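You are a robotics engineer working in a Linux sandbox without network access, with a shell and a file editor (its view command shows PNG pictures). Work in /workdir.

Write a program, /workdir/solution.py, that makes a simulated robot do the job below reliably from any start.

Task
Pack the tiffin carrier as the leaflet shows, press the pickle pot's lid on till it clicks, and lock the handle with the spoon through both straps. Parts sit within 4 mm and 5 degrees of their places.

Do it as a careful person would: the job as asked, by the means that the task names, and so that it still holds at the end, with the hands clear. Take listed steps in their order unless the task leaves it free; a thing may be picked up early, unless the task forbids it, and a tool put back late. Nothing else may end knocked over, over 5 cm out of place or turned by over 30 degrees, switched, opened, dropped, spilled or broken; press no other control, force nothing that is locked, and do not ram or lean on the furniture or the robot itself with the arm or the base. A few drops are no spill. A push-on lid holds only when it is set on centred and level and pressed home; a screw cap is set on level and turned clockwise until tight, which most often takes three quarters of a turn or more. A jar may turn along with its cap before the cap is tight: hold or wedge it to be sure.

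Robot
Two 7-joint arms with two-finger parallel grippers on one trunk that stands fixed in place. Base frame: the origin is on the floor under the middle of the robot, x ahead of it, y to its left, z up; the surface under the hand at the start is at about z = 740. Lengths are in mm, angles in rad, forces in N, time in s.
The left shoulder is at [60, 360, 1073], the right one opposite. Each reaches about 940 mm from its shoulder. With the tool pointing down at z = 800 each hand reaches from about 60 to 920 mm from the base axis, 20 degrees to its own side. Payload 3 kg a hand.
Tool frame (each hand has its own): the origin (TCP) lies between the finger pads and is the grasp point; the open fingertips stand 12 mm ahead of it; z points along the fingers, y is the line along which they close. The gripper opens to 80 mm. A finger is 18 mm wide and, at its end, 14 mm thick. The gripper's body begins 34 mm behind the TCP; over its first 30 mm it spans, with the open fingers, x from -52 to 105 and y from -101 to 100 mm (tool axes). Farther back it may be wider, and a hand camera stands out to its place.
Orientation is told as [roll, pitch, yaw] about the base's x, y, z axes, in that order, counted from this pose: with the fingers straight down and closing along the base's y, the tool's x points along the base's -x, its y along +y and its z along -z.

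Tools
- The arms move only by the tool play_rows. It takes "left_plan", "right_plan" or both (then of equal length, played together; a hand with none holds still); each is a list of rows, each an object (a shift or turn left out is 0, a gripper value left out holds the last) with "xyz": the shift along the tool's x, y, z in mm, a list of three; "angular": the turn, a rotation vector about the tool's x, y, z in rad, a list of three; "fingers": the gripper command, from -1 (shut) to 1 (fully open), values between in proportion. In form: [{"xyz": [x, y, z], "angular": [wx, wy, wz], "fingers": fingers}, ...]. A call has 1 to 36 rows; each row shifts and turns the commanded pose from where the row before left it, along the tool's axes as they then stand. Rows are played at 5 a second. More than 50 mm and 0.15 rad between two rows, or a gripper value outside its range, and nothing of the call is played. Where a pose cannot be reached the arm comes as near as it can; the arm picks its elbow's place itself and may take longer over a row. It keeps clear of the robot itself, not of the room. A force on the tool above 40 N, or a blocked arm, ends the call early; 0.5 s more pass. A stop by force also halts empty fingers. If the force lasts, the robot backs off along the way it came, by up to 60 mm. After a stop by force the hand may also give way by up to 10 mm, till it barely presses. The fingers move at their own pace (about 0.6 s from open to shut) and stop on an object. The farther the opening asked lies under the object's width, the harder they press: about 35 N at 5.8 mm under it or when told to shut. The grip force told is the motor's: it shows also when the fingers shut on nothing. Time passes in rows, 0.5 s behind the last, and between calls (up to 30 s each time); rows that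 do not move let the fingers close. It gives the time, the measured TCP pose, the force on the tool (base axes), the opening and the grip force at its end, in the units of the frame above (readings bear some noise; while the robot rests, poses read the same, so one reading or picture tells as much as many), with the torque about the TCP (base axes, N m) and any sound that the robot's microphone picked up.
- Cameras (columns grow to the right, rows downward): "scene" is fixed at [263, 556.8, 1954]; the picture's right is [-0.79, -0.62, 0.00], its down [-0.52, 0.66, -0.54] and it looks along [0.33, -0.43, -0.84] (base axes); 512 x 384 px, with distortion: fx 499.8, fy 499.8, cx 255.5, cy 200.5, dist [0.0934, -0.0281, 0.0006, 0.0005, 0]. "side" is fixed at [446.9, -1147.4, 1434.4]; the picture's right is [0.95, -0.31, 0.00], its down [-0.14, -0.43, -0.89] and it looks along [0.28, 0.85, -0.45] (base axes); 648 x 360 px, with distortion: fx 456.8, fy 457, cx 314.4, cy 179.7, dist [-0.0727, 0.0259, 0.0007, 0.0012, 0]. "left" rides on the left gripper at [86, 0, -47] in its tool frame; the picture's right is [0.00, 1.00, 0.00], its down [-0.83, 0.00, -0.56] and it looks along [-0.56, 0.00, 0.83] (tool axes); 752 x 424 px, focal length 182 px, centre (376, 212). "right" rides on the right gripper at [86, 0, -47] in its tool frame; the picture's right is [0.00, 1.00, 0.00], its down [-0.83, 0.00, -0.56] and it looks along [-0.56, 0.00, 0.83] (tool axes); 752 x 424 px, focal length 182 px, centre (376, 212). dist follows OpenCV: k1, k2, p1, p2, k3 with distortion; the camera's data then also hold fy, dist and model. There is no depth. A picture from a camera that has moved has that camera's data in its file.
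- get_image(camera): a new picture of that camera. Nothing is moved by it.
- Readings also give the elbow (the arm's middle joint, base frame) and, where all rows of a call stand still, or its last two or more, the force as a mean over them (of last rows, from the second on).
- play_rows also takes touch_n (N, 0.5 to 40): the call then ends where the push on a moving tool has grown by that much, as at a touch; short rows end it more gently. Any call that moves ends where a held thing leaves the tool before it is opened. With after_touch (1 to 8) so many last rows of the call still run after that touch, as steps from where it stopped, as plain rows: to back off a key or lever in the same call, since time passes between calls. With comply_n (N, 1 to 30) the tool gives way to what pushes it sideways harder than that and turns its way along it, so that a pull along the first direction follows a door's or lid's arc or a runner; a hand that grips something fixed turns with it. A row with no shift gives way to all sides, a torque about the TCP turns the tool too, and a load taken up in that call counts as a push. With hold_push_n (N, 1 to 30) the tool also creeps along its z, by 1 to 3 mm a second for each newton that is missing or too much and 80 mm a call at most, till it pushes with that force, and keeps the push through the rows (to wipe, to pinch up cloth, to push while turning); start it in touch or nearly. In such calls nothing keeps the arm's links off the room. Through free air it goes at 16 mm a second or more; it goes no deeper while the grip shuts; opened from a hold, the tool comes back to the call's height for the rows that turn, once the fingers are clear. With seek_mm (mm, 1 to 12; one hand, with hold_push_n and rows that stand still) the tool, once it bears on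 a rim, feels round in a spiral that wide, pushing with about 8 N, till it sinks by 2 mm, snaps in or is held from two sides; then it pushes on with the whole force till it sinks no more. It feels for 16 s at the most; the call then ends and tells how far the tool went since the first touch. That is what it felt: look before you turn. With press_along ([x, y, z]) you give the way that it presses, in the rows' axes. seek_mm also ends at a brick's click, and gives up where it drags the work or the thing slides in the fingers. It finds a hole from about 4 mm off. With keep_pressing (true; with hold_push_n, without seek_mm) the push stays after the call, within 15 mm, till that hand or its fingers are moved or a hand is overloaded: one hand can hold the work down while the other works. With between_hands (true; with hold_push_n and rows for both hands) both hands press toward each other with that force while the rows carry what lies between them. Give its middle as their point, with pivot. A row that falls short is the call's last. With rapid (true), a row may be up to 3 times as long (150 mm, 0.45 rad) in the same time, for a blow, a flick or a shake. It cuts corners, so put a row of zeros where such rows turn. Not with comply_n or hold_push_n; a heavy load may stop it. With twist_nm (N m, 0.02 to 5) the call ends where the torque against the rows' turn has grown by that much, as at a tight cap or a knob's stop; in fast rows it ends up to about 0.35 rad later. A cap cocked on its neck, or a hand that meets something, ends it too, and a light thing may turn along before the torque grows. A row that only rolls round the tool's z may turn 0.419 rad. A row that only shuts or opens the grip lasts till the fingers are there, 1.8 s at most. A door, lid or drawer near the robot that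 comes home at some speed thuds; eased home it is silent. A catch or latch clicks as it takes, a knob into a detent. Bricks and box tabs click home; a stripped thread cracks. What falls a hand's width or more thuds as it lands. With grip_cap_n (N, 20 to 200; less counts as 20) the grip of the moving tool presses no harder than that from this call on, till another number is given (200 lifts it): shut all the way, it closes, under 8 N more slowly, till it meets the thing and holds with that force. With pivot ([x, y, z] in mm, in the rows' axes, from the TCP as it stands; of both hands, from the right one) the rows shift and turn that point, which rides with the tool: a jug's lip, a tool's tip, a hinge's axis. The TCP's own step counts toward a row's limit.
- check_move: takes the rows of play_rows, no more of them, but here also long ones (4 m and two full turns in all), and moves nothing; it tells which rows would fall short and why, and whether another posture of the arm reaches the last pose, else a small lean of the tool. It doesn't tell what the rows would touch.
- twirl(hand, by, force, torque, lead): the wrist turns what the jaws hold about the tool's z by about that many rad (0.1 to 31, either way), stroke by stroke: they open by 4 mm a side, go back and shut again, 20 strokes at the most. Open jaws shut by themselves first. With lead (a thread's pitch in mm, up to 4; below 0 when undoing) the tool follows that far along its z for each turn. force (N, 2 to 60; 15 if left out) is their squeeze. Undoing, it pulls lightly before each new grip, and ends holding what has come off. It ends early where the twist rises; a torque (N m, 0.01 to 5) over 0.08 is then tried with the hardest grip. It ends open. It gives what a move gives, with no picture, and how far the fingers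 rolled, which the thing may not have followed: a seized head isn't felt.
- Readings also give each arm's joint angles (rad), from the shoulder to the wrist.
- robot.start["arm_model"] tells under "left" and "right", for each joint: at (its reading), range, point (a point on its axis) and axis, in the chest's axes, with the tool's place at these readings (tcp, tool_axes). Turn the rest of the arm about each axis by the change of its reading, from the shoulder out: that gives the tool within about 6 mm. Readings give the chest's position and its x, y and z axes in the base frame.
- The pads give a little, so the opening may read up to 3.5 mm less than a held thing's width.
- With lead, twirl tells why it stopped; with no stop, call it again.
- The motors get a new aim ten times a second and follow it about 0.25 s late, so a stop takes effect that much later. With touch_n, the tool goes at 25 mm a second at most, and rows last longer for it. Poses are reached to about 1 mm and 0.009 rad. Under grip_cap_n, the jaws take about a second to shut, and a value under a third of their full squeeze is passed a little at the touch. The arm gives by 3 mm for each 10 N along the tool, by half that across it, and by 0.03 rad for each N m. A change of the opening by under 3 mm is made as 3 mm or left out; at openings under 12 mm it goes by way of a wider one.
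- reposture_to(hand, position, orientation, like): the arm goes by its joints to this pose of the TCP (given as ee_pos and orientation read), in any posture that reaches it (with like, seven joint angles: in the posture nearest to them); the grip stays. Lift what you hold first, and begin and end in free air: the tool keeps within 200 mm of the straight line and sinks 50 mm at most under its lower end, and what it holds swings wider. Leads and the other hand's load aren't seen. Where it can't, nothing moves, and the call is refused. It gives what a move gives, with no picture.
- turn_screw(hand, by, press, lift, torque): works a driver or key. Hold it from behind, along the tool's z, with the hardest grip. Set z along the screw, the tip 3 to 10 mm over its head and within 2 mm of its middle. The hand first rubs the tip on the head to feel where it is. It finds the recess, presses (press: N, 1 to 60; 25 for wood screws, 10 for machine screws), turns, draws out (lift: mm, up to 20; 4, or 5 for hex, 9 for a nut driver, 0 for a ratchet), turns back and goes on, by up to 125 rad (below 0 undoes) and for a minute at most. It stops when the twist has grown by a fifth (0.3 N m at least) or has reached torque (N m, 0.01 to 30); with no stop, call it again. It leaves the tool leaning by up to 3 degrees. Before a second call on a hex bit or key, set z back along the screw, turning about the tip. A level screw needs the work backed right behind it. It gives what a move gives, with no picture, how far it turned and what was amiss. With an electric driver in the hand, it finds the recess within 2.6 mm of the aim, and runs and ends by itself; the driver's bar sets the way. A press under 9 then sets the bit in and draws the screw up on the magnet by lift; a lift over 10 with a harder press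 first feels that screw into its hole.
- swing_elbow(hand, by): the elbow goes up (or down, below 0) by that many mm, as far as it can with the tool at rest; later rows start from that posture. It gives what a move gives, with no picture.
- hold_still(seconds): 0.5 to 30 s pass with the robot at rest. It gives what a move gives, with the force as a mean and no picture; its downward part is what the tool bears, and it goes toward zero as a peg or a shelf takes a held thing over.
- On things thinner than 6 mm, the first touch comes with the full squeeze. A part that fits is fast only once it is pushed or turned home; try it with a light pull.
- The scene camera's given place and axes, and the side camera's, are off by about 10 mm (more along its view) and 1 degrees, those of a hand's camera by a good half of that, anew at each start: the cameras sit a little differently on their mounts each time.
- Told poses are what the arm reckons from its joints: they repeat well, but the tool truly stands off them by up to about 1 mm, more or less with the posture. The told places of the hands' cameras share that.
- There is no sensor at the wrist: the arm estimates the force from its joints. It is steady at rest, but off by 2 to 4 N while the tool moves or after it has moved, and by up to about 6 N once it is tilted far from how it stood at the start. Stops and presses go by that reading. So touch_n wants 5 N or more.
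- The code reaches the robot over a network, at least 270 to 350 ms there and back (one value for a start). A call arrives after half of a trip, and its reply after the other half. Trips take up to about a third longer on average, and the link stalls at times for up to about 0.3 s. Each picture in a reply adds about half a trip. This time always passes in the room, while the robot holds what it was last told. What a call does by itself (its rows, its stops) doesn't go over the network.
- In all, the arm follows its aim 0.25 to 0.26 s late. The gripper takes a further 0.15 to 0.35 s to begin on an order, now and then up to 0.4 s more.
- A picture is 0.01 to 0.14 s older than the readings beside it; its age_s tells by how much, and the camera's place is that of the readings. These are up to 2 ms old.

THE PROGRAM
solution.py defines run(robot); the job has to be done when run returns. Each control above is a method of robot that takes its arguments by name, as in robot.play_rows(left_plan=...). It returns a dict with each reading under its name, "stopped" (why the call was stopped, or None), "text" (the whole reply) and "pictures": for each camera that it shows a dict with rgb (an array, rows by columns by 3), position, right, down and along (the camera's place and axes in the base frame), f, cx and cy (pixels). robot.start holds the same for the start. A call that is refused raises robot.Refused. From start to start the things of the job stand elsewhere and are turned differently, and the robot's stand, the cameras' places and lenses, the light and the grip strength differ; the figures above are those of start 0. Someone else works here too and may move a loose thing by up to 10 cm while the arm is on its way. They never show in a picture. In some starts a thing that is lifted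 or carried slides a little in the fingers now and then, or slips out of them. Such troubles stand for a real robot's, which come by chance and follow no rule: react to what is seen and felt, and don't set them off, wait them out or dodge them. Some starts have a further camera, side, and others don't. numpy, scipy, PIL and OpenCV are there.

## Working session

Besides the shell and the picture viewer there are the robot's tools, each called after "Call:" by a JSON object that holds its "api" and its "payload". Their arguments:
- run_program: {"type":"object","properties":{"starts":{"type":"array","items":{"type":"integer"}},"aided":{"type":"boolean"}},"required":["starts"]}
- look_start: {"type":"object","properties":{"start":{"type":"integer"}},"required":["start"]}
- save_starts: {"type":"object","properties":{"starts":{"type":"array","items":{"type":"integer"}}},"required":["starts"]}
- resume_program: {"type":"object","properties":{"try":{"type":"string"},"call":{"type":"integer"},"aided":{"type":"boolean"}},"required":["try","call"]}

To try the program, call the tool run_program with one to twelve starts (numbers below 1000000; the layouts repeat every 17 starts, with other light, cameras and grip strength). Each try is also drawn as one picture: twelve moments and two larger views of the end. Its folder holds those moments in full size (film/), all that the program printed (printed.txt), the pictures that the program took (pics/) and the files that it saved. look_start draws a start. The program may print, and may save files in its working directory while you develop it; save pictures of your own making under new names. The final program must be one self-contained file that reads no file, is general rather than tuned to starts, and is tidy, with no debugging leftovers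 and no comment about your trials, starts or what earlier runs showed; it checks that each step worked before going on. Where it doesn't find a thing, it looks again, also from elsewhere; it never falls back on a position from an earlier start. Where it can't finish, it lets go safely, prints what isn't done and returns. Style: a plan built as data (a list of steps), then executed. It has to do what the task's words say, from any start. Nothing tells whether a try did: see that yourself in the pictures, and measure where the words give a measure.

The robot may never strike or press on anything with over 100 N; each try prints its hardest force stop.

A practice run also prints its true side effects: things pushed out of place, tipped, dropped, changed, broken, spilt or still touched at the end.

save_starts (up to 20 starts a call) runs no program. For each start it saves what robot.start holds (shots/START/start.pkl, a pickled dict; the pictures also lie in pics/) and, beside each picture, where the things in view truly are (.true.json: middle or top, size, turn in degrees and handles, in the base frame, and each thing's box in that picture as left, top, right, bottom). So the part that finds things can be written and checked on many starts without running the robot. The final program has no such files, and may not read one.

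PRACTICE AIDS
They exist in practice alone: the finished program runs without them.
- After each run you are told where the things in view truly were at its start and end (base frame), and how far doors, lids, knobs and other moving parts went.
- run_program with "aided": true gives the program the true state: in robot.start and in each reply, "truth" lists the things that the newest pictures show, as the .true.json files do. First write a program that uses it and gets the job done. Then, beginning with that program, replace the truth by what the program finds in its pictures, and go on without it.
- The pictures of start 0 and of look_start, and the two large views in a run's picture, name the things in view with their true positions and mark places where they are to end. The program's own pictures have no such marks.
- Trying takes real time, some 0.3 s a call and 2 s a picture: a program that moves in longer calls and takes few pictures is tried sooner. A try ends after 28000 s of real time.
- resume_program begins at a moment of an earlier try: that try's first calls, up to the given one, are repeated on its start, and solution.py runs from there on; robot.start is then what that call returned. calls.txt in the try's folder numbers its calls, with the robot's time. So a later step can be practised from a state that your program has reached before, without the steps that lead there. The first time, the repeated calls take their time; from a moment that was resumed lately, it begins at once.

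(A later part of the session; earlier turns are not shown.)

View /workdir/view/a.png

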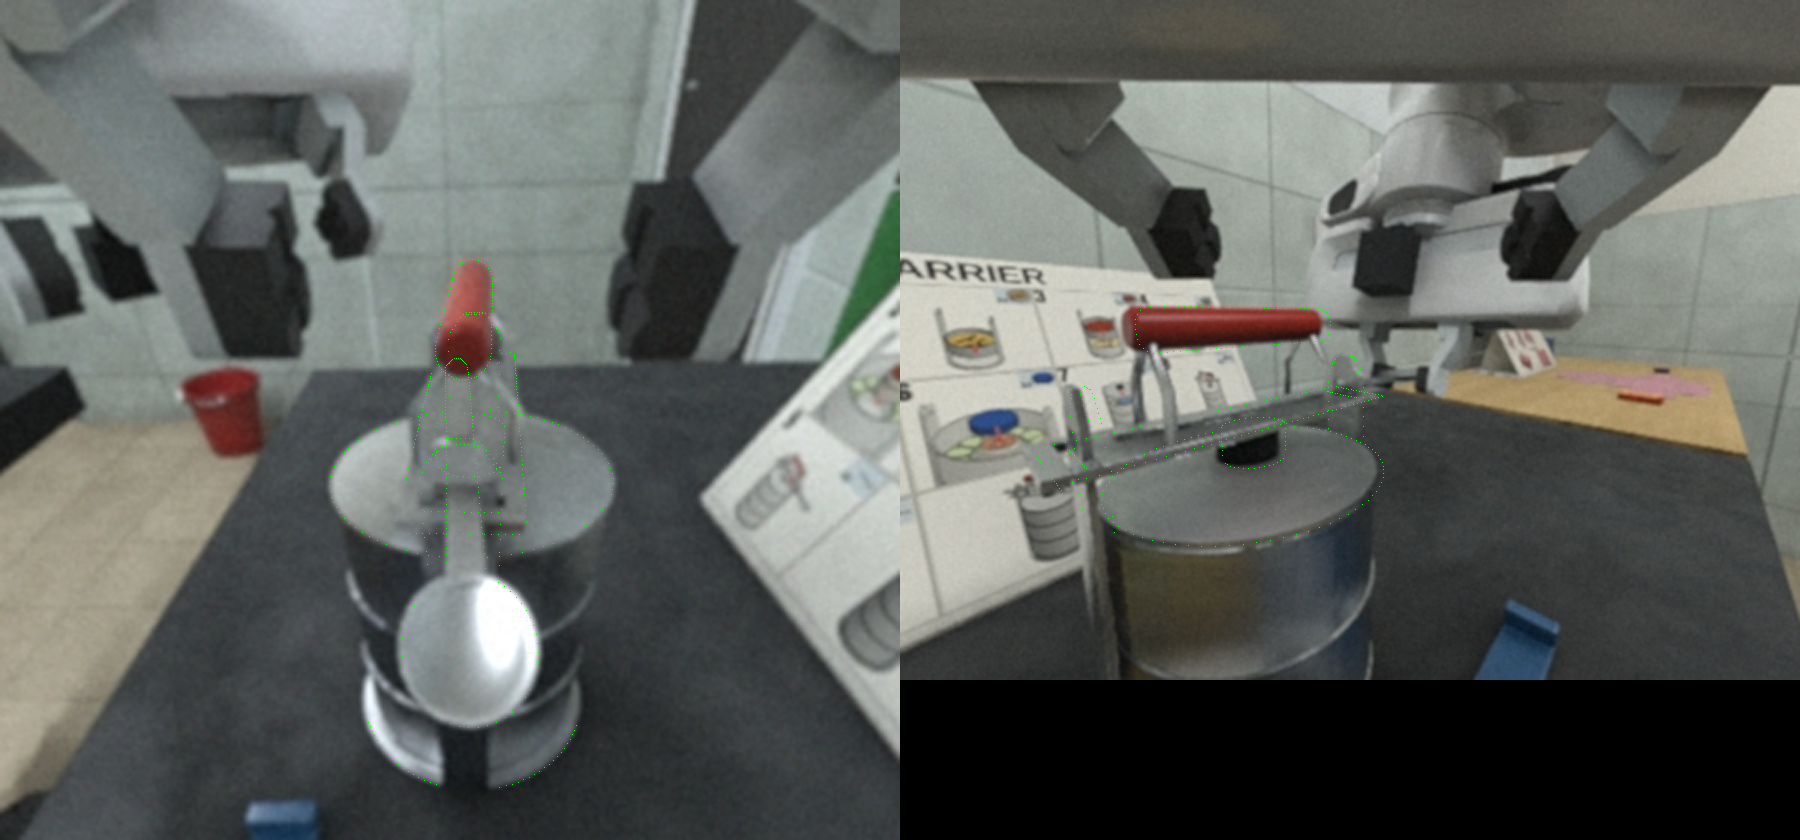

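```bash
cd /workdir && wc -l src/*.py && cat src/60_packer.py
```

```text
   17 src/00_head.py
   91 src/10_geometry.py
  254 src/20_vision.py
  107 src/25_calibration.py
  188 src/30_arm.py
  296 src/40_parts.py
  146 src/45_finding.py
  346 src/50_planning.py
   79 src/55_ways.py
  574 src/60_packer.py
   33 src/70_plan.py
 2131 total
# ---------------------------------------------------------------- the work

TABLE = 740.0
WORK_AREA = (450, -750), (1150, 750)
OVERHEAD = 250.0
# x, y, z, yaw and lean of the left tool for the first views; the right one mirrors them.
SURVEY = [(600, 200, 1080, 0, 0), (700, 250, 1020, -60, 0), (650, 100, 1030, 0, -20),
          (640, 230, 1020, 60, 0), (560, 300, 1020, 0, 20), (690, 200, 1030, -90, -20)]
ATTEMPTS = 10


def seated(part, seat, place):
    off = inverse(seat) @ place
    turned = part.turns != ROUND and abs(yaw_of(off)) > rad(5)
    return norm(off[:2, 3]) < 3.5 and abs(off[2, 3]) < 3.5 and tilt_of(off) < rad(3.5) and not turned


class Packer:
    """The robot at work: what it knows of the table, what it holds and what it can do."""

    def __init__(self, robot):
        self.arms = [Arm(robot, "left"), Arm(robot, "right")]
        self.layout = Layout(TABLE)
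        self.load = None        # the transfer under way
        self.astray = []        # parts that are not where the layout has them

    # Moving.

    def go(self, arm, target):
        """Move an arm through the room."""
        if self.load:
            part, held = self.load.part, inverse(self.load.grip)
            poses = way(arm, target, self.layout, [part], load_balls(part, held) if arm is self.load.arm else NOTHING)
        else:
            poses = way(arm, target, self.layout)
        self.expect_free(arm.play(poses))

    @staticmethod
    def expect_free(stopped):
        if stopped:
            raise Trouble(f"a move ended early ({stopped})")

    def park(self, arm):
        if gap(arm.aim, arm.home)[0] > 20:
            self.go(arm, arm.home)
            if arm.wound:
                arm.unwind()

    def other(self, arm):
        return self.arms[arm is self.arms[0]]

    def rise(self, arm, height, spare=6.0):
        """Up, till the TCP is this high over the table, and back only as far as the arm's reach demands."""
        target = within_reach(arm, raised(arm.aim, self.layout.table + height), spare)
        self.expect_free(arm.move(target, pace=STEADY))

    # Finding things.

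    def calibrate(self, arm):
        """Views of the table, from which the arm also learns how its camera sits."""
        self.park(self.other(arm))
        views = []
        for shift in (0, 50):
            for x, y, z, yaw, lean in SURVEY:
                self.go(arm, tool_pose((x - shift, arm.side * (y + shift), z), arm.side * rad(yaw), rad(lean)))
                views.append(arm.look())
            mount = calibrate_mount(views)
            if mount is not None:
                arm.mount = mount
                return views
        raise Trouble(f"the views of the {arm.name} camera disagree")

    def views_of(self, x, y):
        """Views of a point of the table from three sides."""
        point = np.array([x, y, self.layout.table])
        arm = min(self.arms, key=lambda arm: norm(arm.shoulder - point))
        self.park(self.other(arm))
        arm.play([arm.aim], 80)
        away, views = point - arm.shoulder, []
        for turn, elevation in ((0, 70), (-50, 55), (50, 55)):
            tool = look_pose(point, 330, np.arctan2(away[1], away[0]) + rad(turn), rad(elevation))
            self.go(arm, within_reach(arm, raised(tool, self.layout.table + OVERHEAD), 20))
            views.append(arm.look())
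        return views

    def outline(self, part):
        return carrier_outline(self.layout.packed) if part is FRAME else part.outline

    def spot(self, part, chart, fallen=False):
        """Whether the chart shows the part, upright or perhaps fallen over.  If so, its place is noted."""
        ways = [(form, self.layout.table + height) for form in forms(part) for height in form.heights]
        found = []
        for form, height in ways if fallen else ways[:1]:
            fit = detect(form, self.outline(form), chart, height)
            if fit:
                found.append((fit.share, form, upright((*fit.place[:2, 3], height), yaw_of(fit.place))))
        if found:
            self.layout = self.layout.moved(*max(found, key=lambda find: find[0])[1:])
        return bool(found)

    def search(self, part):
        """Look for a part round where it was last, then from other places all over the table."""
        if self.layout.form_of(part):
            last = self.layout.places[self.layout.form_of(part)][:2, 3]
            views = self.views_of(*last)
            if self.spot(part, Chart(views, last - 230, last + 230), True) or self.spot_in_frame(part, views):
                return
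        for x in (720, 860):
            views = [view for y in (450, 150, -150, -450) for view in self.views_of(x, y)]
            if self.spot(part, Chart(views, *WORK_AREA), True):
                return
        raise Trouble(f"the {part.name} is not to be seen")

    def spot_in_frame(self, part, views):
        """Whether the views show the part at its seat, or nearly.  If so, that is noted."""
        if part is FRAME:
            return False
        seat = self.layout.seat(part)
        fit = self.locate(part, views, seat)
        if fit.share < 0.62:
            return False
        self.layout = self.layout.packing(part) if seated(part, seat, fit.place) else self.layout.moved(part, fit.place)
        return True

    def locate(self, part, views, guess):
        """The fit of a part that may lie askew, leaving out what the straps hide."""
        if self.layout.in_frame(part, guess):
            straps = [carry(self.layout.places[FRAME], cloud) for cloud in FRAME.body()[1:]]
            views = [view.past([carry(inverse(view.tool), strap) for strap in straps]) for view in views]
        return fit_pose(part.outline, views, guess, (3, 3, 4, 0.08, 0.08, 0 if part.turns == ROUND else 0.08))

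    def lost(self, part, why):
        if forms(part)[0] not in self.astray:
            self.astray.append(forms(part)[0])
        return Trouble(f"the {part.name} {why}")

    # Taking and carrying.

    def close_in(self, move, opening):
        """Bring the open fingers round a part, looking again at each height.  Returns where the part is."""
        arm, part, place, views = move.arm, move.part, move.source, []
        play = (6, 6, 2, *[0.04 * self.layout.in_frame(part, place)] * 2, 0 if part.turns == ROUND else 0.08)
        self.park(self.other(arm))
        if arm.wound:
            self.park(arm)
        arm.play([arm.aim], opening)
        for height in (110, 45, 0):
            tool = shifted(place @ move.grip, height * Z)
            if not views:
                self.go(arm, within_reach(arm, tool))
            elif arm.move(tool, pace=STEADY if height else SLOW, **{} if height else {"touch_n": 8}):
                if gap(arm.tool, tool)[0] > 4:
                    self.layout.failed.append((arm, move.hold))
                    raise self.lost(part, "could not be reached")
            views.append(arm.look())
            fit = fit_pose(part.outline, views, place, play)
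            if displacement(part, fit.place, place) > 12 or not confirms(views[-1], part.outline, fit.place):
                raise self.lost(part, "is not where it was")
            place = pose((*fit.place[:2, 3], place[2, 3]), fit.place[:3, :3])
            if part in forms(POT_LID) and pot_lid_by_shade(views, place) is not part:
                self.layout = self.layout.moved(pot_lid_by_shade(views, place), place)
                raise Trouble("the pot lid lies the other way up")
        self.layout = self.layout.moved(part, place)
        return place

    def draw_near(self, part):
        """Slide a tin that no hand can grip to where one can."""
        move = self.layout.pull(self.arms, part) if part in TINS else None
        if not move:
            raise Trouble(f"no arm can bring the {part.name} to its place")
        end = self.close_in(move, 80) @ inverse(move.source) @ move.target
        move.arm.move(end @ pose(5 * Y) @ move.grip, pace=Pace(3, 0.01), touch_n=12)
        move.arm.move(shifted(move.arm.aim, -5 * end[:3, 1]), pace=SLOW)
        self.layout = self.layout.moved(part, end)
        self.rise(move.arm, 120)
        self.search(part)

    def take(self, move):
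        """Grip a part and lift it a little."""
        arm, part = move.arm, move.part
        place = self.close_in(move, part.gape)
        arm.shut_on(part)
        self.load = replace(move, source=place)
        self.expect_held()
        self.expect_free(arm.move(shifted(arm.aim, 14 * Z), pace=SLOW))
        self.measure_grip()
        if displacement(part, inverse(self.load.grip), inverse(move.grip)) > 6:
            raise Trouble(f"the {part.name} has slid in the fingers")

    def expect_held(self):
        if not self.load.arm.grips(self.load.part.width):
            raise Trouble(f"the {self.load.part.name} is not in the fingers")

    def measure_grip(self, noise=0.0):
        """Look how the load lies in the fingers.

        Returns the view and whether the load has moved by more than the noise; only then is its grip changed.
        """
        load = self.load
        self.expect_held()
        view, held, slid = load.arm.look(), inverse(load.grip), False
        if load.part is not SPOON:
            fit = held_pose(load.part, view, held)
            if fit.share < 0.3:
                raise Trouble(f"the {load.part.name} hangs askew in the fingers")
            slid = displacement(load.part, fit.place, held) > noise
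            if slid:
                held, load.grip = fit.place, inverse(fit.place)
        return view.past([carry(held, cloud) for cloud in load.part.body()]), slid

    def bring(self, place, pace=SLOW):
        """Move the load straight to a pose.  Returns whether it met something on the way."""
        stopped = self.load.arm.move(place @ self.load.grip, pace=pace, touch_n=6.5)
        self.expect_held()
        return bool(stopped)

    def let_go(self, target):
        """Lower the load till it stands, open the fingers and withdraw them.  Returns where it is seen to be."""
        arm, part = self.load.arm, self.load.part
        self.bring(shifted(target, -7 * Z), CREEP)
        down, self.load = arm.aim, None
        self.layout = self.layout.moved(part, target)
        for attempt in range(3):
            if attempt:     # it may cling to a finger
                arm.move(down, pace=SLOW, touch_n=6.5)
                arm.shut_on(part)
            arm.set_opening(part.gape)
            self.expect_free(arm.move(shifted(down, 14 * Z), pace=SLOW))
            views = [arm.look()]
            fit = self.locate(part, views, target)
            if fit.share > 0.4 and fit.place[2, 3] < target[2, 3] + 8:
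                break
        height = down[2, 3] - self.layout.table
        for rise in (40, max(75, OVERHEAD - height) if self.layout.in_frame(part, target) else 75):
            self.rise(arm, height + rise)
            views.append(arm.look())
        fit = self.locate(part, views, target)
        if fit.share < 0.45:
            raise self.lost(part, "is not where it was set down")
        return fit.place

    def set_on_table(self, target):
        arm, part = self.load.arm, self.load.part
        self.go(arm, shifted(target, 14 * Z) @ self.load.grip)
        with contextlib.suppress(Trouble):
            self.measure_grip()
        self.bring(shifted(target, 7 * Z))
        place = self.let_go(target)
        self.layout = self.layout.moved(part, upright((*place[:2, 3], target[2, 3]), yaw_of(place)))

    # Turning a fallen part over.

    def hand_over(self):
        """Pass the load through the air to the other hand, which takes it the right way up."""
        giver, part = self.load.arm, forms(self.load.part)[0]
        taker = self.other(giver)
        cost, giving, taking, hold = meeting(self.load.part, self.load.grip, giver, taker)
        if not np.isfinite(cost):
            raise Trouble(f"the {taker.name} hand cannot get at the {part.name}")
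        tools = {giver: giving, taker: taking}
        taker.play([taker.aim], part.gape)
        for arm, tool in tools.items():
            self.go(arm, pointing_down(drawn_back(tool, APART)))
        try:
            for arm, tool in tools.items():
                self.expect_free(arm.move(drawn_back(tool, APART), drawn_back(tool, 30), pace=STEADY))
                self.expect_free(arm.move(tool, pace=SLOW, touch_n=10))
            taker.shut_on(part)
            if not taker.grips(part.width):
                raise Trouble(f"the {taker.name} hand has missed the {part.name}")
            self.layout = self.layout.moved(part, self.load.source)
            self.load = replace(self.load, part=part, arm=taker, hold=hold, grip=hold.grip, source=None)
        finally:
            self.part_hands(tools)

    def part_hands(self, tools):
        """Open the empty hand, draw both hands back from the poses in which they meet and point them down."""
        arms = [self.other(self.load.arm), self.load.arm]
        arms[0].set_opening(max(arms[0].opening + 14, 26))
        for distance, arm in itertools.product((50, APART), arms):
            way_out = distance - gap(arm.aim, tools[arm])[0]
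            if way_out > 5:
                self.expect_free(arm.move(drawn_back(arm.aim, way_out), pace=STEADY))
        for arm in arms:
            self.expect_free(arm.move(pointing_down(arm.aim), pace=STEADY))
        self.park(arms[0])

    def stand_up(self, part):
        """See to it that a part stands upright."""
        form = self.layout.form_of(part)
        if form is not part:
            move = self.layout.pick_up(self.arms, form)
            if not move:
                raise Trouble(f"no arm can get at the fallen {part.name}")
            self.take(move)
            self.hand_over()
            self.measure_grip()
            self.put_back()

    # Setting parts in.

    def gauge(self, views, target):
        """The load's seat as these views show it, from the frame or from the part that takes it."""
        layout, part = self.layout, self.load.part
        base = {POT: SALAD, POT_LID: POT}.get(part, FRAME)
        guess = shifted(layout.place(base), (target - layout.seat(part))[:3, 3])
        fit = fit_pose(self.outline(base), views, guess, (4, 4, 2, 0, 0, 0.04 * (base is FRAME)))
        if fit.share < 0.4 or norm((fit.place - guess)[:3, 3]) > 10:
            raise self.lost(FRAME, "is not where it was")
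        seen = upright((*fit.place[:2, 3], guess[2, 3]), yaw_of(fit.place))
        if base is FRAME:
            self.layout = layout.moved(FRAME, seen)
        return seen @ inverse(guess) @ target

    def line_up(self, target, clear):
        """Look into the frame from beside and from above, and hold the load over its seat.  Returns the seat."""
        arm = self.load.arm
        over = shifted(target, (clear + 6) * Z) @ self.load.grip
        off_axis = inverse(self.load.grip)[1, 3]
        side = np.sign(off_axis if abs(off_axis) > 20 else np.dot(over[:3, 1], (arm.aim - over)[:3, 3]) or 1)
        self.go(arm, within_reach(arm, over @ pose(70 * side * Y)))
        views = [self.measure_grip()[0]]
        for height in (clear + 6, clear):
            target = self.gauge(views, target)
            self.expect_free(arm.move(shifted(target, height * Z) @ self.load.grip, pace=STEADY))
            views.append(self.measure_grip(2.5)[0])
        return self.gauge(views, target)

    def lower(self, target, clear):
        """Let the load down between the straps, stage by stage.  Returns whether it has at most brushed them."""
        for height in [clear - depth for depth in (12, 28, 46, 66, 116) if clear - depth > 15] + [9]:
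            for last_try in (False, True):
                touched = self.bring(shifted(target, height * Z))
                if self.measure_grip(3.5)[1] or (touched and last_try):
                    return False
                if not touched:
                    break
        return True

    def set_in(self, target):
        """Bring the load over the frame, line it up and lower it into its seat."""
        arm, part = self.load.arm, self.load.part
        clear = self.layout.table + STRAP_TOP + 6 - target[2, 3]
        for _ in range(3):
            target = self.line_up(target, clear)
            height = arm.aim[2, 3] - self.layout.table
            if self.lower(target, clear):
                place = self.let_go(target)
                if not seated(part, target, place):
                    self.layout = self.layout.moved(part, place)
                    raise Trouble(f"the {part.name} is not seated")
                self.layout = self.layout.packing(part)
                return
            self.rise(arm, height + 6)
        raise Trouble(f"the {part.name} does not go in")

    # Threading the spoon.

    def watch(self, watcher, poses, frame):
        """Measure spoon and straps from the side.  Returns the frame's pose and the last view."""
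        holder, views = self.load.arm, []
        if gap(watcher.aim, poses[-1])[0] < gap(watcher.aim, poses[0])[0]:
            poses = poses[::-1]
        for tool in poses:
            self.go(watcher, tool)
            views.append(watcher.look())
        straps = fit_pose(top_outline, views, frame, (4, 4, 3, 0, 0, 0.04))
        if straps.share < 0.3:
            raise self.lost(FRAME, "is not where it was")
        tool = holder.look().tool
        spoon = fit_pose(SPOON.outline, views, tool @ inverse(self.load.grip), (3, 3, 3, 0.02, 0.06, 0.04))
        if spoon.share < 0.4:
            raise Trouble("the spoon hangs askew in the fingers")
        self.load.grip = inverse(spoon.place) @ tool
        return straps.place, views[-1]

    def thread(self, watcher, frame, view):
        """Push the spoon through both slots, as long as the straps stand still.  Returns whether it is through."""
        holder = self.load.arm

        def straps(view):
            return fit_pose(top_outline, [view], frame, (5, 0, 0, 0, 0, 0)).place

        at_rest = straps(view)
        for tip in (65, 56, 46, 20, -20, -55, -64, -74, -88):
            stopped = holder.move(spoon_pose(frame, tip) @ self.load.grip, pace=Pace(3, 0.01), touch_n=6.5)
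            self.expect_held()
            holder.look()
            if stopped or gap(at_rest, straps(watcher.look()))[0] > 2:
                holder.move(spoon_pose(frame, 80) @ self.load.grip, pace=SLOW)
                return False
        return True

    def leave_spoon(self, frame):
        """Let the threaded spoon go and look at it from above; slide it along the slots till it lies in its place."""
        holder, self.load = self.load.arm, None
        self.layout = self.layout.packing(SPOON)
        for last_try in (False, False, True):
            down = holder.aim
            holder.set_opening(SPOON.gape)
            self.rise(holder, OVERHEAD)
            views = [holder.look()]
            seat = fit_pose(top_outline, views, frame, (4, 4, 0, 0, 0, 0.02)).place @ SPOON.seat
            fit = fit_pose(SPOON.outline, views, seat, (5, 1, 0, 0, 0, 0.01))
            beyond = (inverse(seat) @ fit.place)[0, 3]
            if fit.share < 0.3 or (last_try and abs(beyond) > 3.5):
                self.layout = self.layout.unpacking(SPOON)
                raise self.lost(SPOON, "is not in its place in the straps")
            if last_try or abs(beyond) < 1.5:
                return
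            self.expect_free(holder.move(down, pace=SLOW, touch_n=8))
            holder.shut_on(SPOON)
            holder.move(shifted(down, -beyond * seat[:3, 0]), pace=CREEP)

    # The steps of the plan.

    def survey(self):
        views = [view for arm in self.arms for view in self.calibrate(arm)]
        chart = Chart(views, *WORK_AREA)
        self.spot(LEAFLET, chart)
        for part in [FRAME] + CONTENTS:
            if not self.spot(part, chart):
                self.search(part)
        self.layout.fixtures = [SPOON_REST.at(self.layout.places[SPOON])]
        footprints = np.vstack([solid.underside() for solid in self.layout.solids(LEAFLET)])
        self.layout.worktop = cv2.convexHull(footprints[:, :2].astype(np.float32))[:, 0]

    def place_frame(self):
        move = self.layout.frame_move(self.arms)
        if move:
            self.take(move)
            self.set_on_table(move.target)

    def pack(self, part):
        for _ in range(4):
            if part in self.layout.packed:
                return
            self.stand_up(part)
            move = self.layout.next_transfer(self.arms, part)
            if move:
                self.take(move)
                (self.set_in if self.layout.in_frame(part, move.target) else self.set_on_table)(move.target)
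            else:
                self.draw_near(part)
        if part not in self.layout.packed:
            raise Trouble(f"the {part.name} has not come to its place")

    def press(self, part):
        """Press with both fingertips, harder and harder, till the lid clicks.  They also keep the pot centred."""
        self.pack(part)
        if self.clicked():
            return
        options = []
        for arm, hold in itertools.product(self.arms, part.holds):
            grip = pose((0, 0, part.solids[0].top + FINGERTIP), hold.grip[:3, :3])
            place, cost = self.layout.stance(arm, part, grip, self.layout.seat(part))
            options.append((cost + 3 * hold.cost + gap(arm.aim, place @ grip)[0] / 100, arm, grip, place))
        _, arm, grip, place = min(options, key=lambda option: option[0])
        self.park(self.other(arm))
        views = []
        for height in (70, 25):
            self.go(arm, shifted(place @ grip, height * Z))
            arm.set_opening(14)
            views.append(arm.look())
            fit = fit_pose(part.outline, views, place, (4, 4, 2, 0, 0, 0))
            if not confirms(views[-1], part.outline, fit.place):
                raise self.lost(FRAME, "is not where it was")
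        tool = pose((*fit.place[:2, 3], place[2, 3]), place[:3, :3]) @ grip
        middle = fit_pose(self.outline(FRAME), views, self.layout.places[FRAME], (4, 4, 2, 0, 0, 0.04)).place
        arm.move(shifted(tool, 7 * Z), pace=SLOW, touch_n=6.5)
        arm.move(shifted(tool, -6 * Z), pace=CREEP, touch_n=6.5)
        for force in (10, 15, 20, 25, 30, 30):
            if not self.clicked():
                centred = shifted(arm.aim, np.clip((middle - arm.tool)[:3, 3], -1.5, 1.5) * (1, 1, 0))
                arm.play([centred] * 6, hold_push_n=force, press_along=(-Z @ tool[:3, :3]).tolist())
        arm.move(shifted(arm.aim, 25 * Z), pace=STEADY)
        arm.look()
        self.rise(arm, tool[2, 3] - self.layout.table + 45)
        if not self.clicked():
            self.layout = self.layout.moved(part, fit.place).unpacking(part)
            raise Trouble(f"the {part.name} does not click")

    def clicked(self):
        return any(sound in arm.sounds for arm in self.arms for sound in ("snap", "click"))

    def lock(self, part):
        """One hand threads the spoon through the straps while the other one's camera watches."""
        move = self.layout.next_transfer(self.arms, part)
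        if not move:
            raise Trouble("no arm can bring the spoon to the straps")
        holder, watcher = move.arm, self.other(move.arm)
        frame = move.target @ inverse(part.seat)
        self.layout = self.layout.moved(FRAME, frame)
        self.take(move)
        self.go(holder, within_reach(holder, spoon_pose(frame, 110) @ self.load.grip))
        frame = self.gauge([self.measure_grip()[0]], move.target) @ inverse(part.seat)
        self.bring(spoon_pose(frame, 80))
        tools = np.array([spoon_pose(frame, tip) @ self.load.grip for tip in (80, -88)])
        poses = self.layout.watch_poses(watcher, frame, STRAP_AT, holder, tools)
        if len(poses) < 2:
            self.layout.failed.append((holder, move.hold))
            raise Trouble("the other hand has no room to watch the spoon")
        watcher.play([watcher.aim], 80)
        for allowed in (1.5, 1.5, 2, 2.5, 3, 3.5):
            frame, view = self.watch(watcher, poses, frame)
            if displacement(part, holder.aim @ inverse(self.load.grip), spoon_pose(frame, 80)) > allowed:
                self.bring(spoon_pose(frame, 80))
            elif self.thread(watcher, frame, view):
                break
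        else:
            raise Trouble("the spoon does not go through the straps")
        self.leave_spoon(frame)

    def withdraw(self):
        for arm in self.arms:
            self.park(arm)

    # After a trouble.

    def put_back(self):
        """Set the load down where it came from, or on the nearest free spot."""
        load = self.load
        places = [] if load.source is None or self.layout.in_frame(load.part, load.source) else [load.source]
        spots = self.layout.free_spots(load.part, 20, 30)[0]
        places += [upright(spot) for spot in spots[np.argsort(norm(spots - load.arm.aim[:3, 3]))]]
        for place in places:
            place, cost = self.layout.stance(load.arm, load.part, load.grip, place)
            if np.isfinite(cost):
                return self.set_on_table(place)
        raise Trouble(f"there is no room for the {load.part.name}")

    def recover(self):
        """Empty the hands, lift them clear and look for what has gone astray."""
        if self.load:
            arm, part = self.load.arm, self.load.part
            arm.play([arm.aim])
            if arm.grips(part.width):
                self.park(self.other(arm))
                self.put_back()
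            else:
                below = arm.aim @ inverse(self.load.grip)
                self.layout = self.layout.moved(part, upright((*below[:2, 3], self.layout.table), yaw_of(below)))
                self.load = None
                self.astray.append(forms(part)[0])
                arm.set_opening(part.gape)
        for arm in self.arms:
            self.rise(arm, OVERHEAD, 25)
        while self.astray:
            self.search(self.astray[0])
            if self.astray.pop(0) is FRAME and not self.layout.packed:
                self.place_frame()

    def carry_out(self, step):
        """Try a step till it has worked.  Returns whether it has."""
        for attempt in range(ATTEMPTS):
            try:
                if attempt:
                    self.recover()
                step.action(self, *step.parts)
                return True
            except Trouble as trouble:
                print(f"Trying to {step.words}: {trouble}.")
        return False

    def give_up(self):
        """Let go of any load as safely as may be and take the hands away."""
        self.astray = []
        for action in (self.recover, self.withdraw):
            try:
                action()
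            except Trouble as trouble:
                print(f"While leaving the work: {trouble}.")
```

```bash
cd /workdir && cat src/00_head.py src/10_geometry.py src/20_vision.py
```

```text
"""Pack a tiffin carrier with two arms.

The job is a list of steps (PLAN, at the end of the file).  Every step looks
for its part, takes it, measures how it lies in the fingers, sets it in its
place and looks at the result.  Lengths are in mm and angles in rad; a pose is
a 4 x 4 matrix in the robot's base frame.
"""
import contextlib
import copy
import itertools
from dataclasses import dataclass, field, replace

import cv2
import numpy as np
from scipy.optimize import least_squares
from scipy.spatial.transform import Rotation

# ---------------------------------------------------------------- geometry

X, Y, Z = np.eye(3)
TOOL_DOWN = np.diag([-1.0, 1.0, -1.0])


def rad(degrees):
    return np.radians(degrees)


def wrap(angle, period=2 * np.pi):
    return (angle + period / 2) % period - period / 2


def norm(v):
    return np.linalg.norm(v, axis=-1)


def unit(v):
    return v / np.maximum(norm(v), 1e-9)[..., None]


def heading(angle):
    """The level unit vector (or vectors) at this angle from the base's x."""
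    angle = np.asarray(angle, float)
    return np.stack([np.cos(angle), np.sin(angle), np.zeros_like(angle)], -1)


def rotation(vector):
    return cv2.Rodrigues(np.asarray(vector, float))[0]


def rotation_vector(matrix):
    return Rotation.from_matrix(matrix[:3, :3]).as_rotvec()


def pose(position=(0, 0, 0), axes=np.eye(3)):
    result = np.eye(4)
    result[:3, :3] = axes
    result[:3, 3] = position
    return result


def upright(position, yaw=0.0):
    return pose(position, rotation(yaw * Z))


def tool_pose(position, yaw=0.0, lean=0.0):
    """Fingers down, camera facing along yaw; lean > 0 points the fingers that way too."""
    return pose(position, rotation(yaw * Z) @ rotation(-lean * Y) @ TOOL_DOWN)


def inverse(a):
    return pose(-a[:3, :3].T @ a[:3, 3], a[:3, :3].T)


def carry(a, points):
    return np.asarray(points, float) @ a[:3, :3].T + a[:3, 3]


def shifted(a, offset):
    return pose(a[:3, 3] + offset, a[:3, :3])


def nudged(a, step):
    """Pose a after a small shift and turn (six numbers) in its own axes."""
    return a @ pose(step[:3], rotation(step[3:6]))


def turned_copies(place, turns):
    return np.array([place @ upright((0, 0, 0), 2 * np.pi * k / turns) for k in range(turns)])


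def yaw_of(a):
    return np.arctan2(a[1, 0], a[0, 0])


def tilt_of(a):
    return np.arccos(np.clip(a[2, 2], -1, 1))


def gap(a, b):
    """Distance and angle between two poses."""
    return norm(a[:3, 3] - b[:3, 3]), norm(rotation_vector(inverse(a) @ b))


def between(a, b, share):
    turn = rotation_vector(inverse(a) @ b)
    return pose(a[:3, 3] + share * (b[:3, 3] - a[:3, 3]), a[:3, :3] @ rotation(share * turn))


# ---------------------------------------------------------------- pictures

CAMERA_DIP = np.arctan2(0.5624, 0.8269)
NOMINAL_MOUNT = pose((86, 0, -47), np.array([
    [0, -np.cos(CAMERA_DIP), -np.sin(CAMERA_DIP)],
    [1, 0, 0],
    [0, -np.sin(CAMERA_DIP), np.cos(CAMERA_DIP)]]))


def sample(image, uv):
    """Interpolated values of an image at an array of pixel positions (n x m x 2)."""
    uv = np.nan_to_num(uv).astype(np.float32)
    return cv2.remap(image, uv[..., 0], uv[..., 1], cv2.INTER_CUBIC, borderMode=cv2.BORDER_REPLICATE)


class View:
    """A hand camera's picture, with the pose of the tool and of the camera."""

    def __init__(self, picture, mount=NOMINAL_MOUNT, opening=80.0):
        axes = np.column_stack([picture["right"], picture["down"], picture["along"]])
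        told = pose(picture["position"], Rotation.from_matrix(axes).as_matrix())
        self.tool = told @ inverse(NOMINAL_MOUNT)
        self.camera = self.tool @ mount
        self.opening = opening
        self.rgb = np.ascontiguousarray(picture["rgb"])
        self.focal = float(picture["f"])
        self.centre = np.array([picture["cx"], picture["cy"]], float) - 0.5
        self.layers = {}
        self.load = []

    @property
    def eye(self):
        return self.camera[:3, 3]

    def from_tool(self):
        """The same view in the tool's frame, for things that ride in the hand."""
        other = copy.copy(self)
        other.tool, other.camera = np.eye(4), inverse(self.tool) @ self.camera
        return other

    def layer(self, name):
        """The picture as grey, as colour, or as the strength of white, red or blue."""
        if name not in self.layers:
            rgb = self.rgb.astype(np.float32)
            red, green, blue = cv2.split(rgb)
            self.layers[name] = {"grey": lambda: (red + green + blue) / 3,
                                 "colour": lambda: rgb,
                                 "white": lambda: rgb.min(2),
                                 "red": lambda: red - (green + blue) / 2,
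                                 "blue": lambda: blue - (red + green) / 2}[name]()
        return self.layers[name]

    def project(self, points):
        local = carry(inverse(self.camera), points)
        depth = np.where(local[..., 2:] > 5, local[..., 2:], np.nan)
        return local[..., :2] / depth * self.focal + self.centre

    def rays(self, uv):
        """Directions, in the camera's axes, of pixel positions."""
        flat = (np.asarray(uv, float) - self.centre) / self.focal
        return np.concatenate([flat, np.ones_like(flat[..., :1])], -1)

    def inside(self, uv, margin=3):
        height, width = self.rgb.shape[:2]
        return ((uv[..., 0] > margin) & (uv[..., 0] < width - 1 - margin)
                & (uv[..., 1] > margin) & (uv[..., 1] < height - 1 - margin))

    def sees(self, points):
        uv = self.project(points)
        inside = self.inside(uv)
        pixel = np.where(inside[..., None], uv, 0).round().astype(int)
        return inside & (self.cover()[pixel[..., 1], pixel[..., 0]] == 0)

    def past(self, load):
        """The same view with a load in the way: convex clouds of points in the tool's frame."""
        other = copy.copy(self)
        other.load = load
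        return other

    def cover(self):
        """Mask of what the own hand and its load hide."""
        mask = np.zeros(self.rgb.shape[:2], np.uint8)
        for solid in hand_in_picture(self.opening) + self.load:
            uv = self.project(carry(self.tool, solid))
            uv = uv[np.isfinite(uv).all(1)]
            if len(uv) > 2:
                corners = cv2.convexHull(np.clip(uv, -3000, 3000).round().astype(np.int32))
                cv2.fillConvexPoly(mask, corners, 1)
        return cv2.dilate(mask, np.ones((5, 5), np.uint8))


def box_corners(xs, ys, zs):
    return np.array(list(itertools.product(xs, ys, zs)), float)


def drum(radius, low, high):
    """Points that span an upright cylinder."""
    ring = radius * heading(np.linspace(0, 2 * np.pi, 36, endpoint=False))
    return np.vstack([ring + low * Z, ring + high * Z])


def hand_in_picture(opening):
    """The convex parts of the hand that its own camera sees, in the tool's frame."""
    half = opening / 2
    parts = [box_corners((-22, 22), (-103, 103), (-60, -34))]
    for side in (-1, 1):
        pad = box_corners((-9.5, 9.5), (half - 1, half + 15), (-6, 11))
        shank = np.vstack([box_corners((-11, 11), (half + 8, half + 17), (-5,)),
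                           box_corners((-11, 11), (half + 12, half + 28), (-21, -36))])
        parts += [pad * (1, side, 1), shank * (1, side, 1)]
    return parts


@dataclass
class Edges:
    """Points on a thing's edges, in its own frame.

    along and outward are directions at each point.  contrast is +1 where the
    inner side is the brighter in the named layer, -1 where it is the darker and
    0 where either may be.
    """
    points: np.ndarray
    along: np.ndarray
    outward: np.ndarray
    contrast: int = 0
    layer: str = "colour"
    weight: float = 1.0

    def only(self, chosen):
        return Edges(self.points[chosen], self.along[chosen], self.outward[chosen],
                     self.contrast, self.layer, self.weight)

    def at(self, place):
        axes = place[:3, :3].T
        return Edges(carry(place, self.points), self.along @ axes, self.outward @ axes,
                     self.contrast, self.layer, self.weight)


def merged(outline):
    """The same edges in as few groups as their looks allow."""
    groups = {}
    for edges in outline:
        groups.setdefault((edges.contrast, edges.layer, edges.weight), []).append(edges)
    return [Edges(*(np.vstack([getattr(edges, name) for edges in group]) for name in ("points", "along", "outward")),
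                  *look) for look, group in groups.items()]


def line(start, end, outward, spacing=2.0, count=None, **look):
    start, end = np.asarray(start, float), np.asarray(end, float)
    count = count or max(2, round(norm(end - start) / spacing) + 1)
    points = np.linspace(start, end, count)
    return Edges(points, np.tile(unit(end - start), (count, 1)),
                 np.tile(np.asarray(outward, float), (count, 1)), **look)


def circle(radius, height, count=90, **look):
    angles = np.linspace(0, 2 * np.pi, count, endpoint=False)
    return Edges(radius * heading(angles) + height * Z, heading(angles + np.pi / 2), heading(angles), **look)


def edge_profiles(view, edges, reach, cover=None):
    """Strength of the picture's edges across the model's edges (given in the base frame).

    Returns the indices of the points in sight, their pixels and normals, the
    offsets searched and the strength at each of them.
    """
    uv = view.project(edges.points)
    tangent = unit(view.project(edges.points + 0.3 * edges.along) - uv)
    normal = tangent[:, ::-1] * (1, -1)
    normal *= np.sign(np.sum(normal * (view.project(edges.points + 0.3 * edges.outward) - uv), 1))[:, None]
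    seen = np.flatnonzero(view.inside(uv) & np.isfinite(normal).all(1))
    if cover is not None:
        pixel = uv[seen].round().astype(int)
        seen = seen[cover[pixel[:, 1], pixel[:, 0]] == 0]
    uv, tangent, normal = uv[seen], tangent[seen], normal[seen]
    offsets = np.arange(-reach - 1, reach + 1.01, 0.5)
    if not len(seen):
        return seen, uv, normal, offsets[1:-1], np.zeros((0, len(offsets) - 2))
    track = uv[:, None] + offsets[None, :, None] * normal[:, None]
    image = view.layer(edges.layer)
    profile = sum(sample(image, track + k * tangent[:, None]) for k in (-1, 0, 1)) / 3
    slope = profile[:, :-2] - profile[:, 2:]
    if slope.ndim == 3:
        strength = norm(slope) / np.sqrt(3)
    else:
        strength = slope * edges.contrast if edges.contrast else np.abs(slope)
    return seen, uv, normal, offsets[1:-1], strength


def find_edges(view, edges, reach, cover=None, faint=2.5):
    """For each model point in sight, the picture's edge near it.

    Returns indices, the edge's pixels, the normals there and a trust from 0 to 1.
    """
    seen, uv, normal, offsets, strength = edge_profiles(view, edges, reach, cover)
    middle = strength[:, 1:-1]
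    peak = (middle >= strength[:, :-2]) & (middle > strength[:, 2:]) & (middle > faint)
    merit = np.sqrt(np.where(peak, middle, 0)) * np.exp(-0.5 * (offsets[1:-1] / reach) ** 2)
    rows, best = np.arange(len(seen)), merit.argmax(1) + 1
    before, top, after = (strength[rows, best + k] for k in (-1, 0, 1))
    shift = offsets[best] + 0.25 * (before - after) / np.minimum(before - 2 * top + after, -1e-6)
    found = peak[rows, best - 1]
    trust = np.where(found, top / (np.abs(top) + 8), 0)
    return seen, uv + np.where(found, shift, 0)[:, None] * normal, normal, trust


@dataclass
class Fit:
    """A fitted pose, the share of the model's visible edges that the pictures confirm, and their number."""
    place: np.ndarray
    share: float
    count: int


def fit_pose(outline, views, guess, play, reaches=(6, 3, 1.5, 1.5)):
    """Refine a thing's pose till its edges lie on those in the pictures.

    outline(eye) gives the thing's edges as seen from a point of its own frame.
    play is how far the pose may be off the guess: three shifts and three turns
    in the thing's axes, 0 for what is known.
    """
    free = np.flatnonzero(play)
    stiffness = np.diag(1 / np.square(np.asarray(play, float)[free]))
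    covers = [view.cover() for view in views]
    place, misses, trusts, weights = guess, np.zeros(0), np.zeros(0), np.zeros(0)
    for reach in reaches:
        hits = []
        for number, (view, cover) in enumerate(zip(views, covers)):
            for edges in merged(outline(carry(inverse(place), view.eye))):
                seen, uv, normal, trust = find_edges(view, edges.at(place), reach, cover)
                hits.append((np.full(len(seen), number), edges.points[seen], view.rays(uv)[:, :2],
                             normal * view.focal, trust, np.full(len(seen), edges.weight)))
        numbers, points, aims, normals, trusts, weights = (np.concatenate(column) for column in zip(*hits))
        if len(points) < 8:
            return Fit(guess, 0.0, 0)
        for _ in range(5):
            to_camera = np.array([inverse(view.camera) @ place for view in views])[numbers]
            local = np.einsum("nij,nj->ni", to_camera[:, :3, :3], points) + to_camera[:, :3, 3]
            flat = local[:, :2] / local[:, 2:]
            misses = np.sum((flat - aims) * normals, 1)
            slope = np.column_stack([normals, -np.sum(normals * flat, 1)]) / local[:, 2:]
            slope = np.einsum("ni,nij->nj", slope, to_camera[:, :3, :3])
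            slope = np.hstack([slope, np.cross(points, slope)])[:, free]
            say = weights * trusts ** 2 / (1 + (misses / (0.3 * reach)) ** 2)
            off_guess = inverse(guess) @ place
            off_guess = np.r_[off_guess[:3, 3], rotation_vector(off_guess)][free]
            step = np.zeros(6)
            step[free] = -np.linalg.solve(slope.T @ (slope * say[:, None]) + stiffness,
                                          slope.T @ (say * misses) + stiffness @ off_guess)
            place = nudged(place, step)
    confirmed = (trusts > 0.35) & (np.abs(misses) < 0.8)
    return Fit(place, float(np.sum(weights * confirmed) / weights.sum()), int(confirmed.sum()))
```

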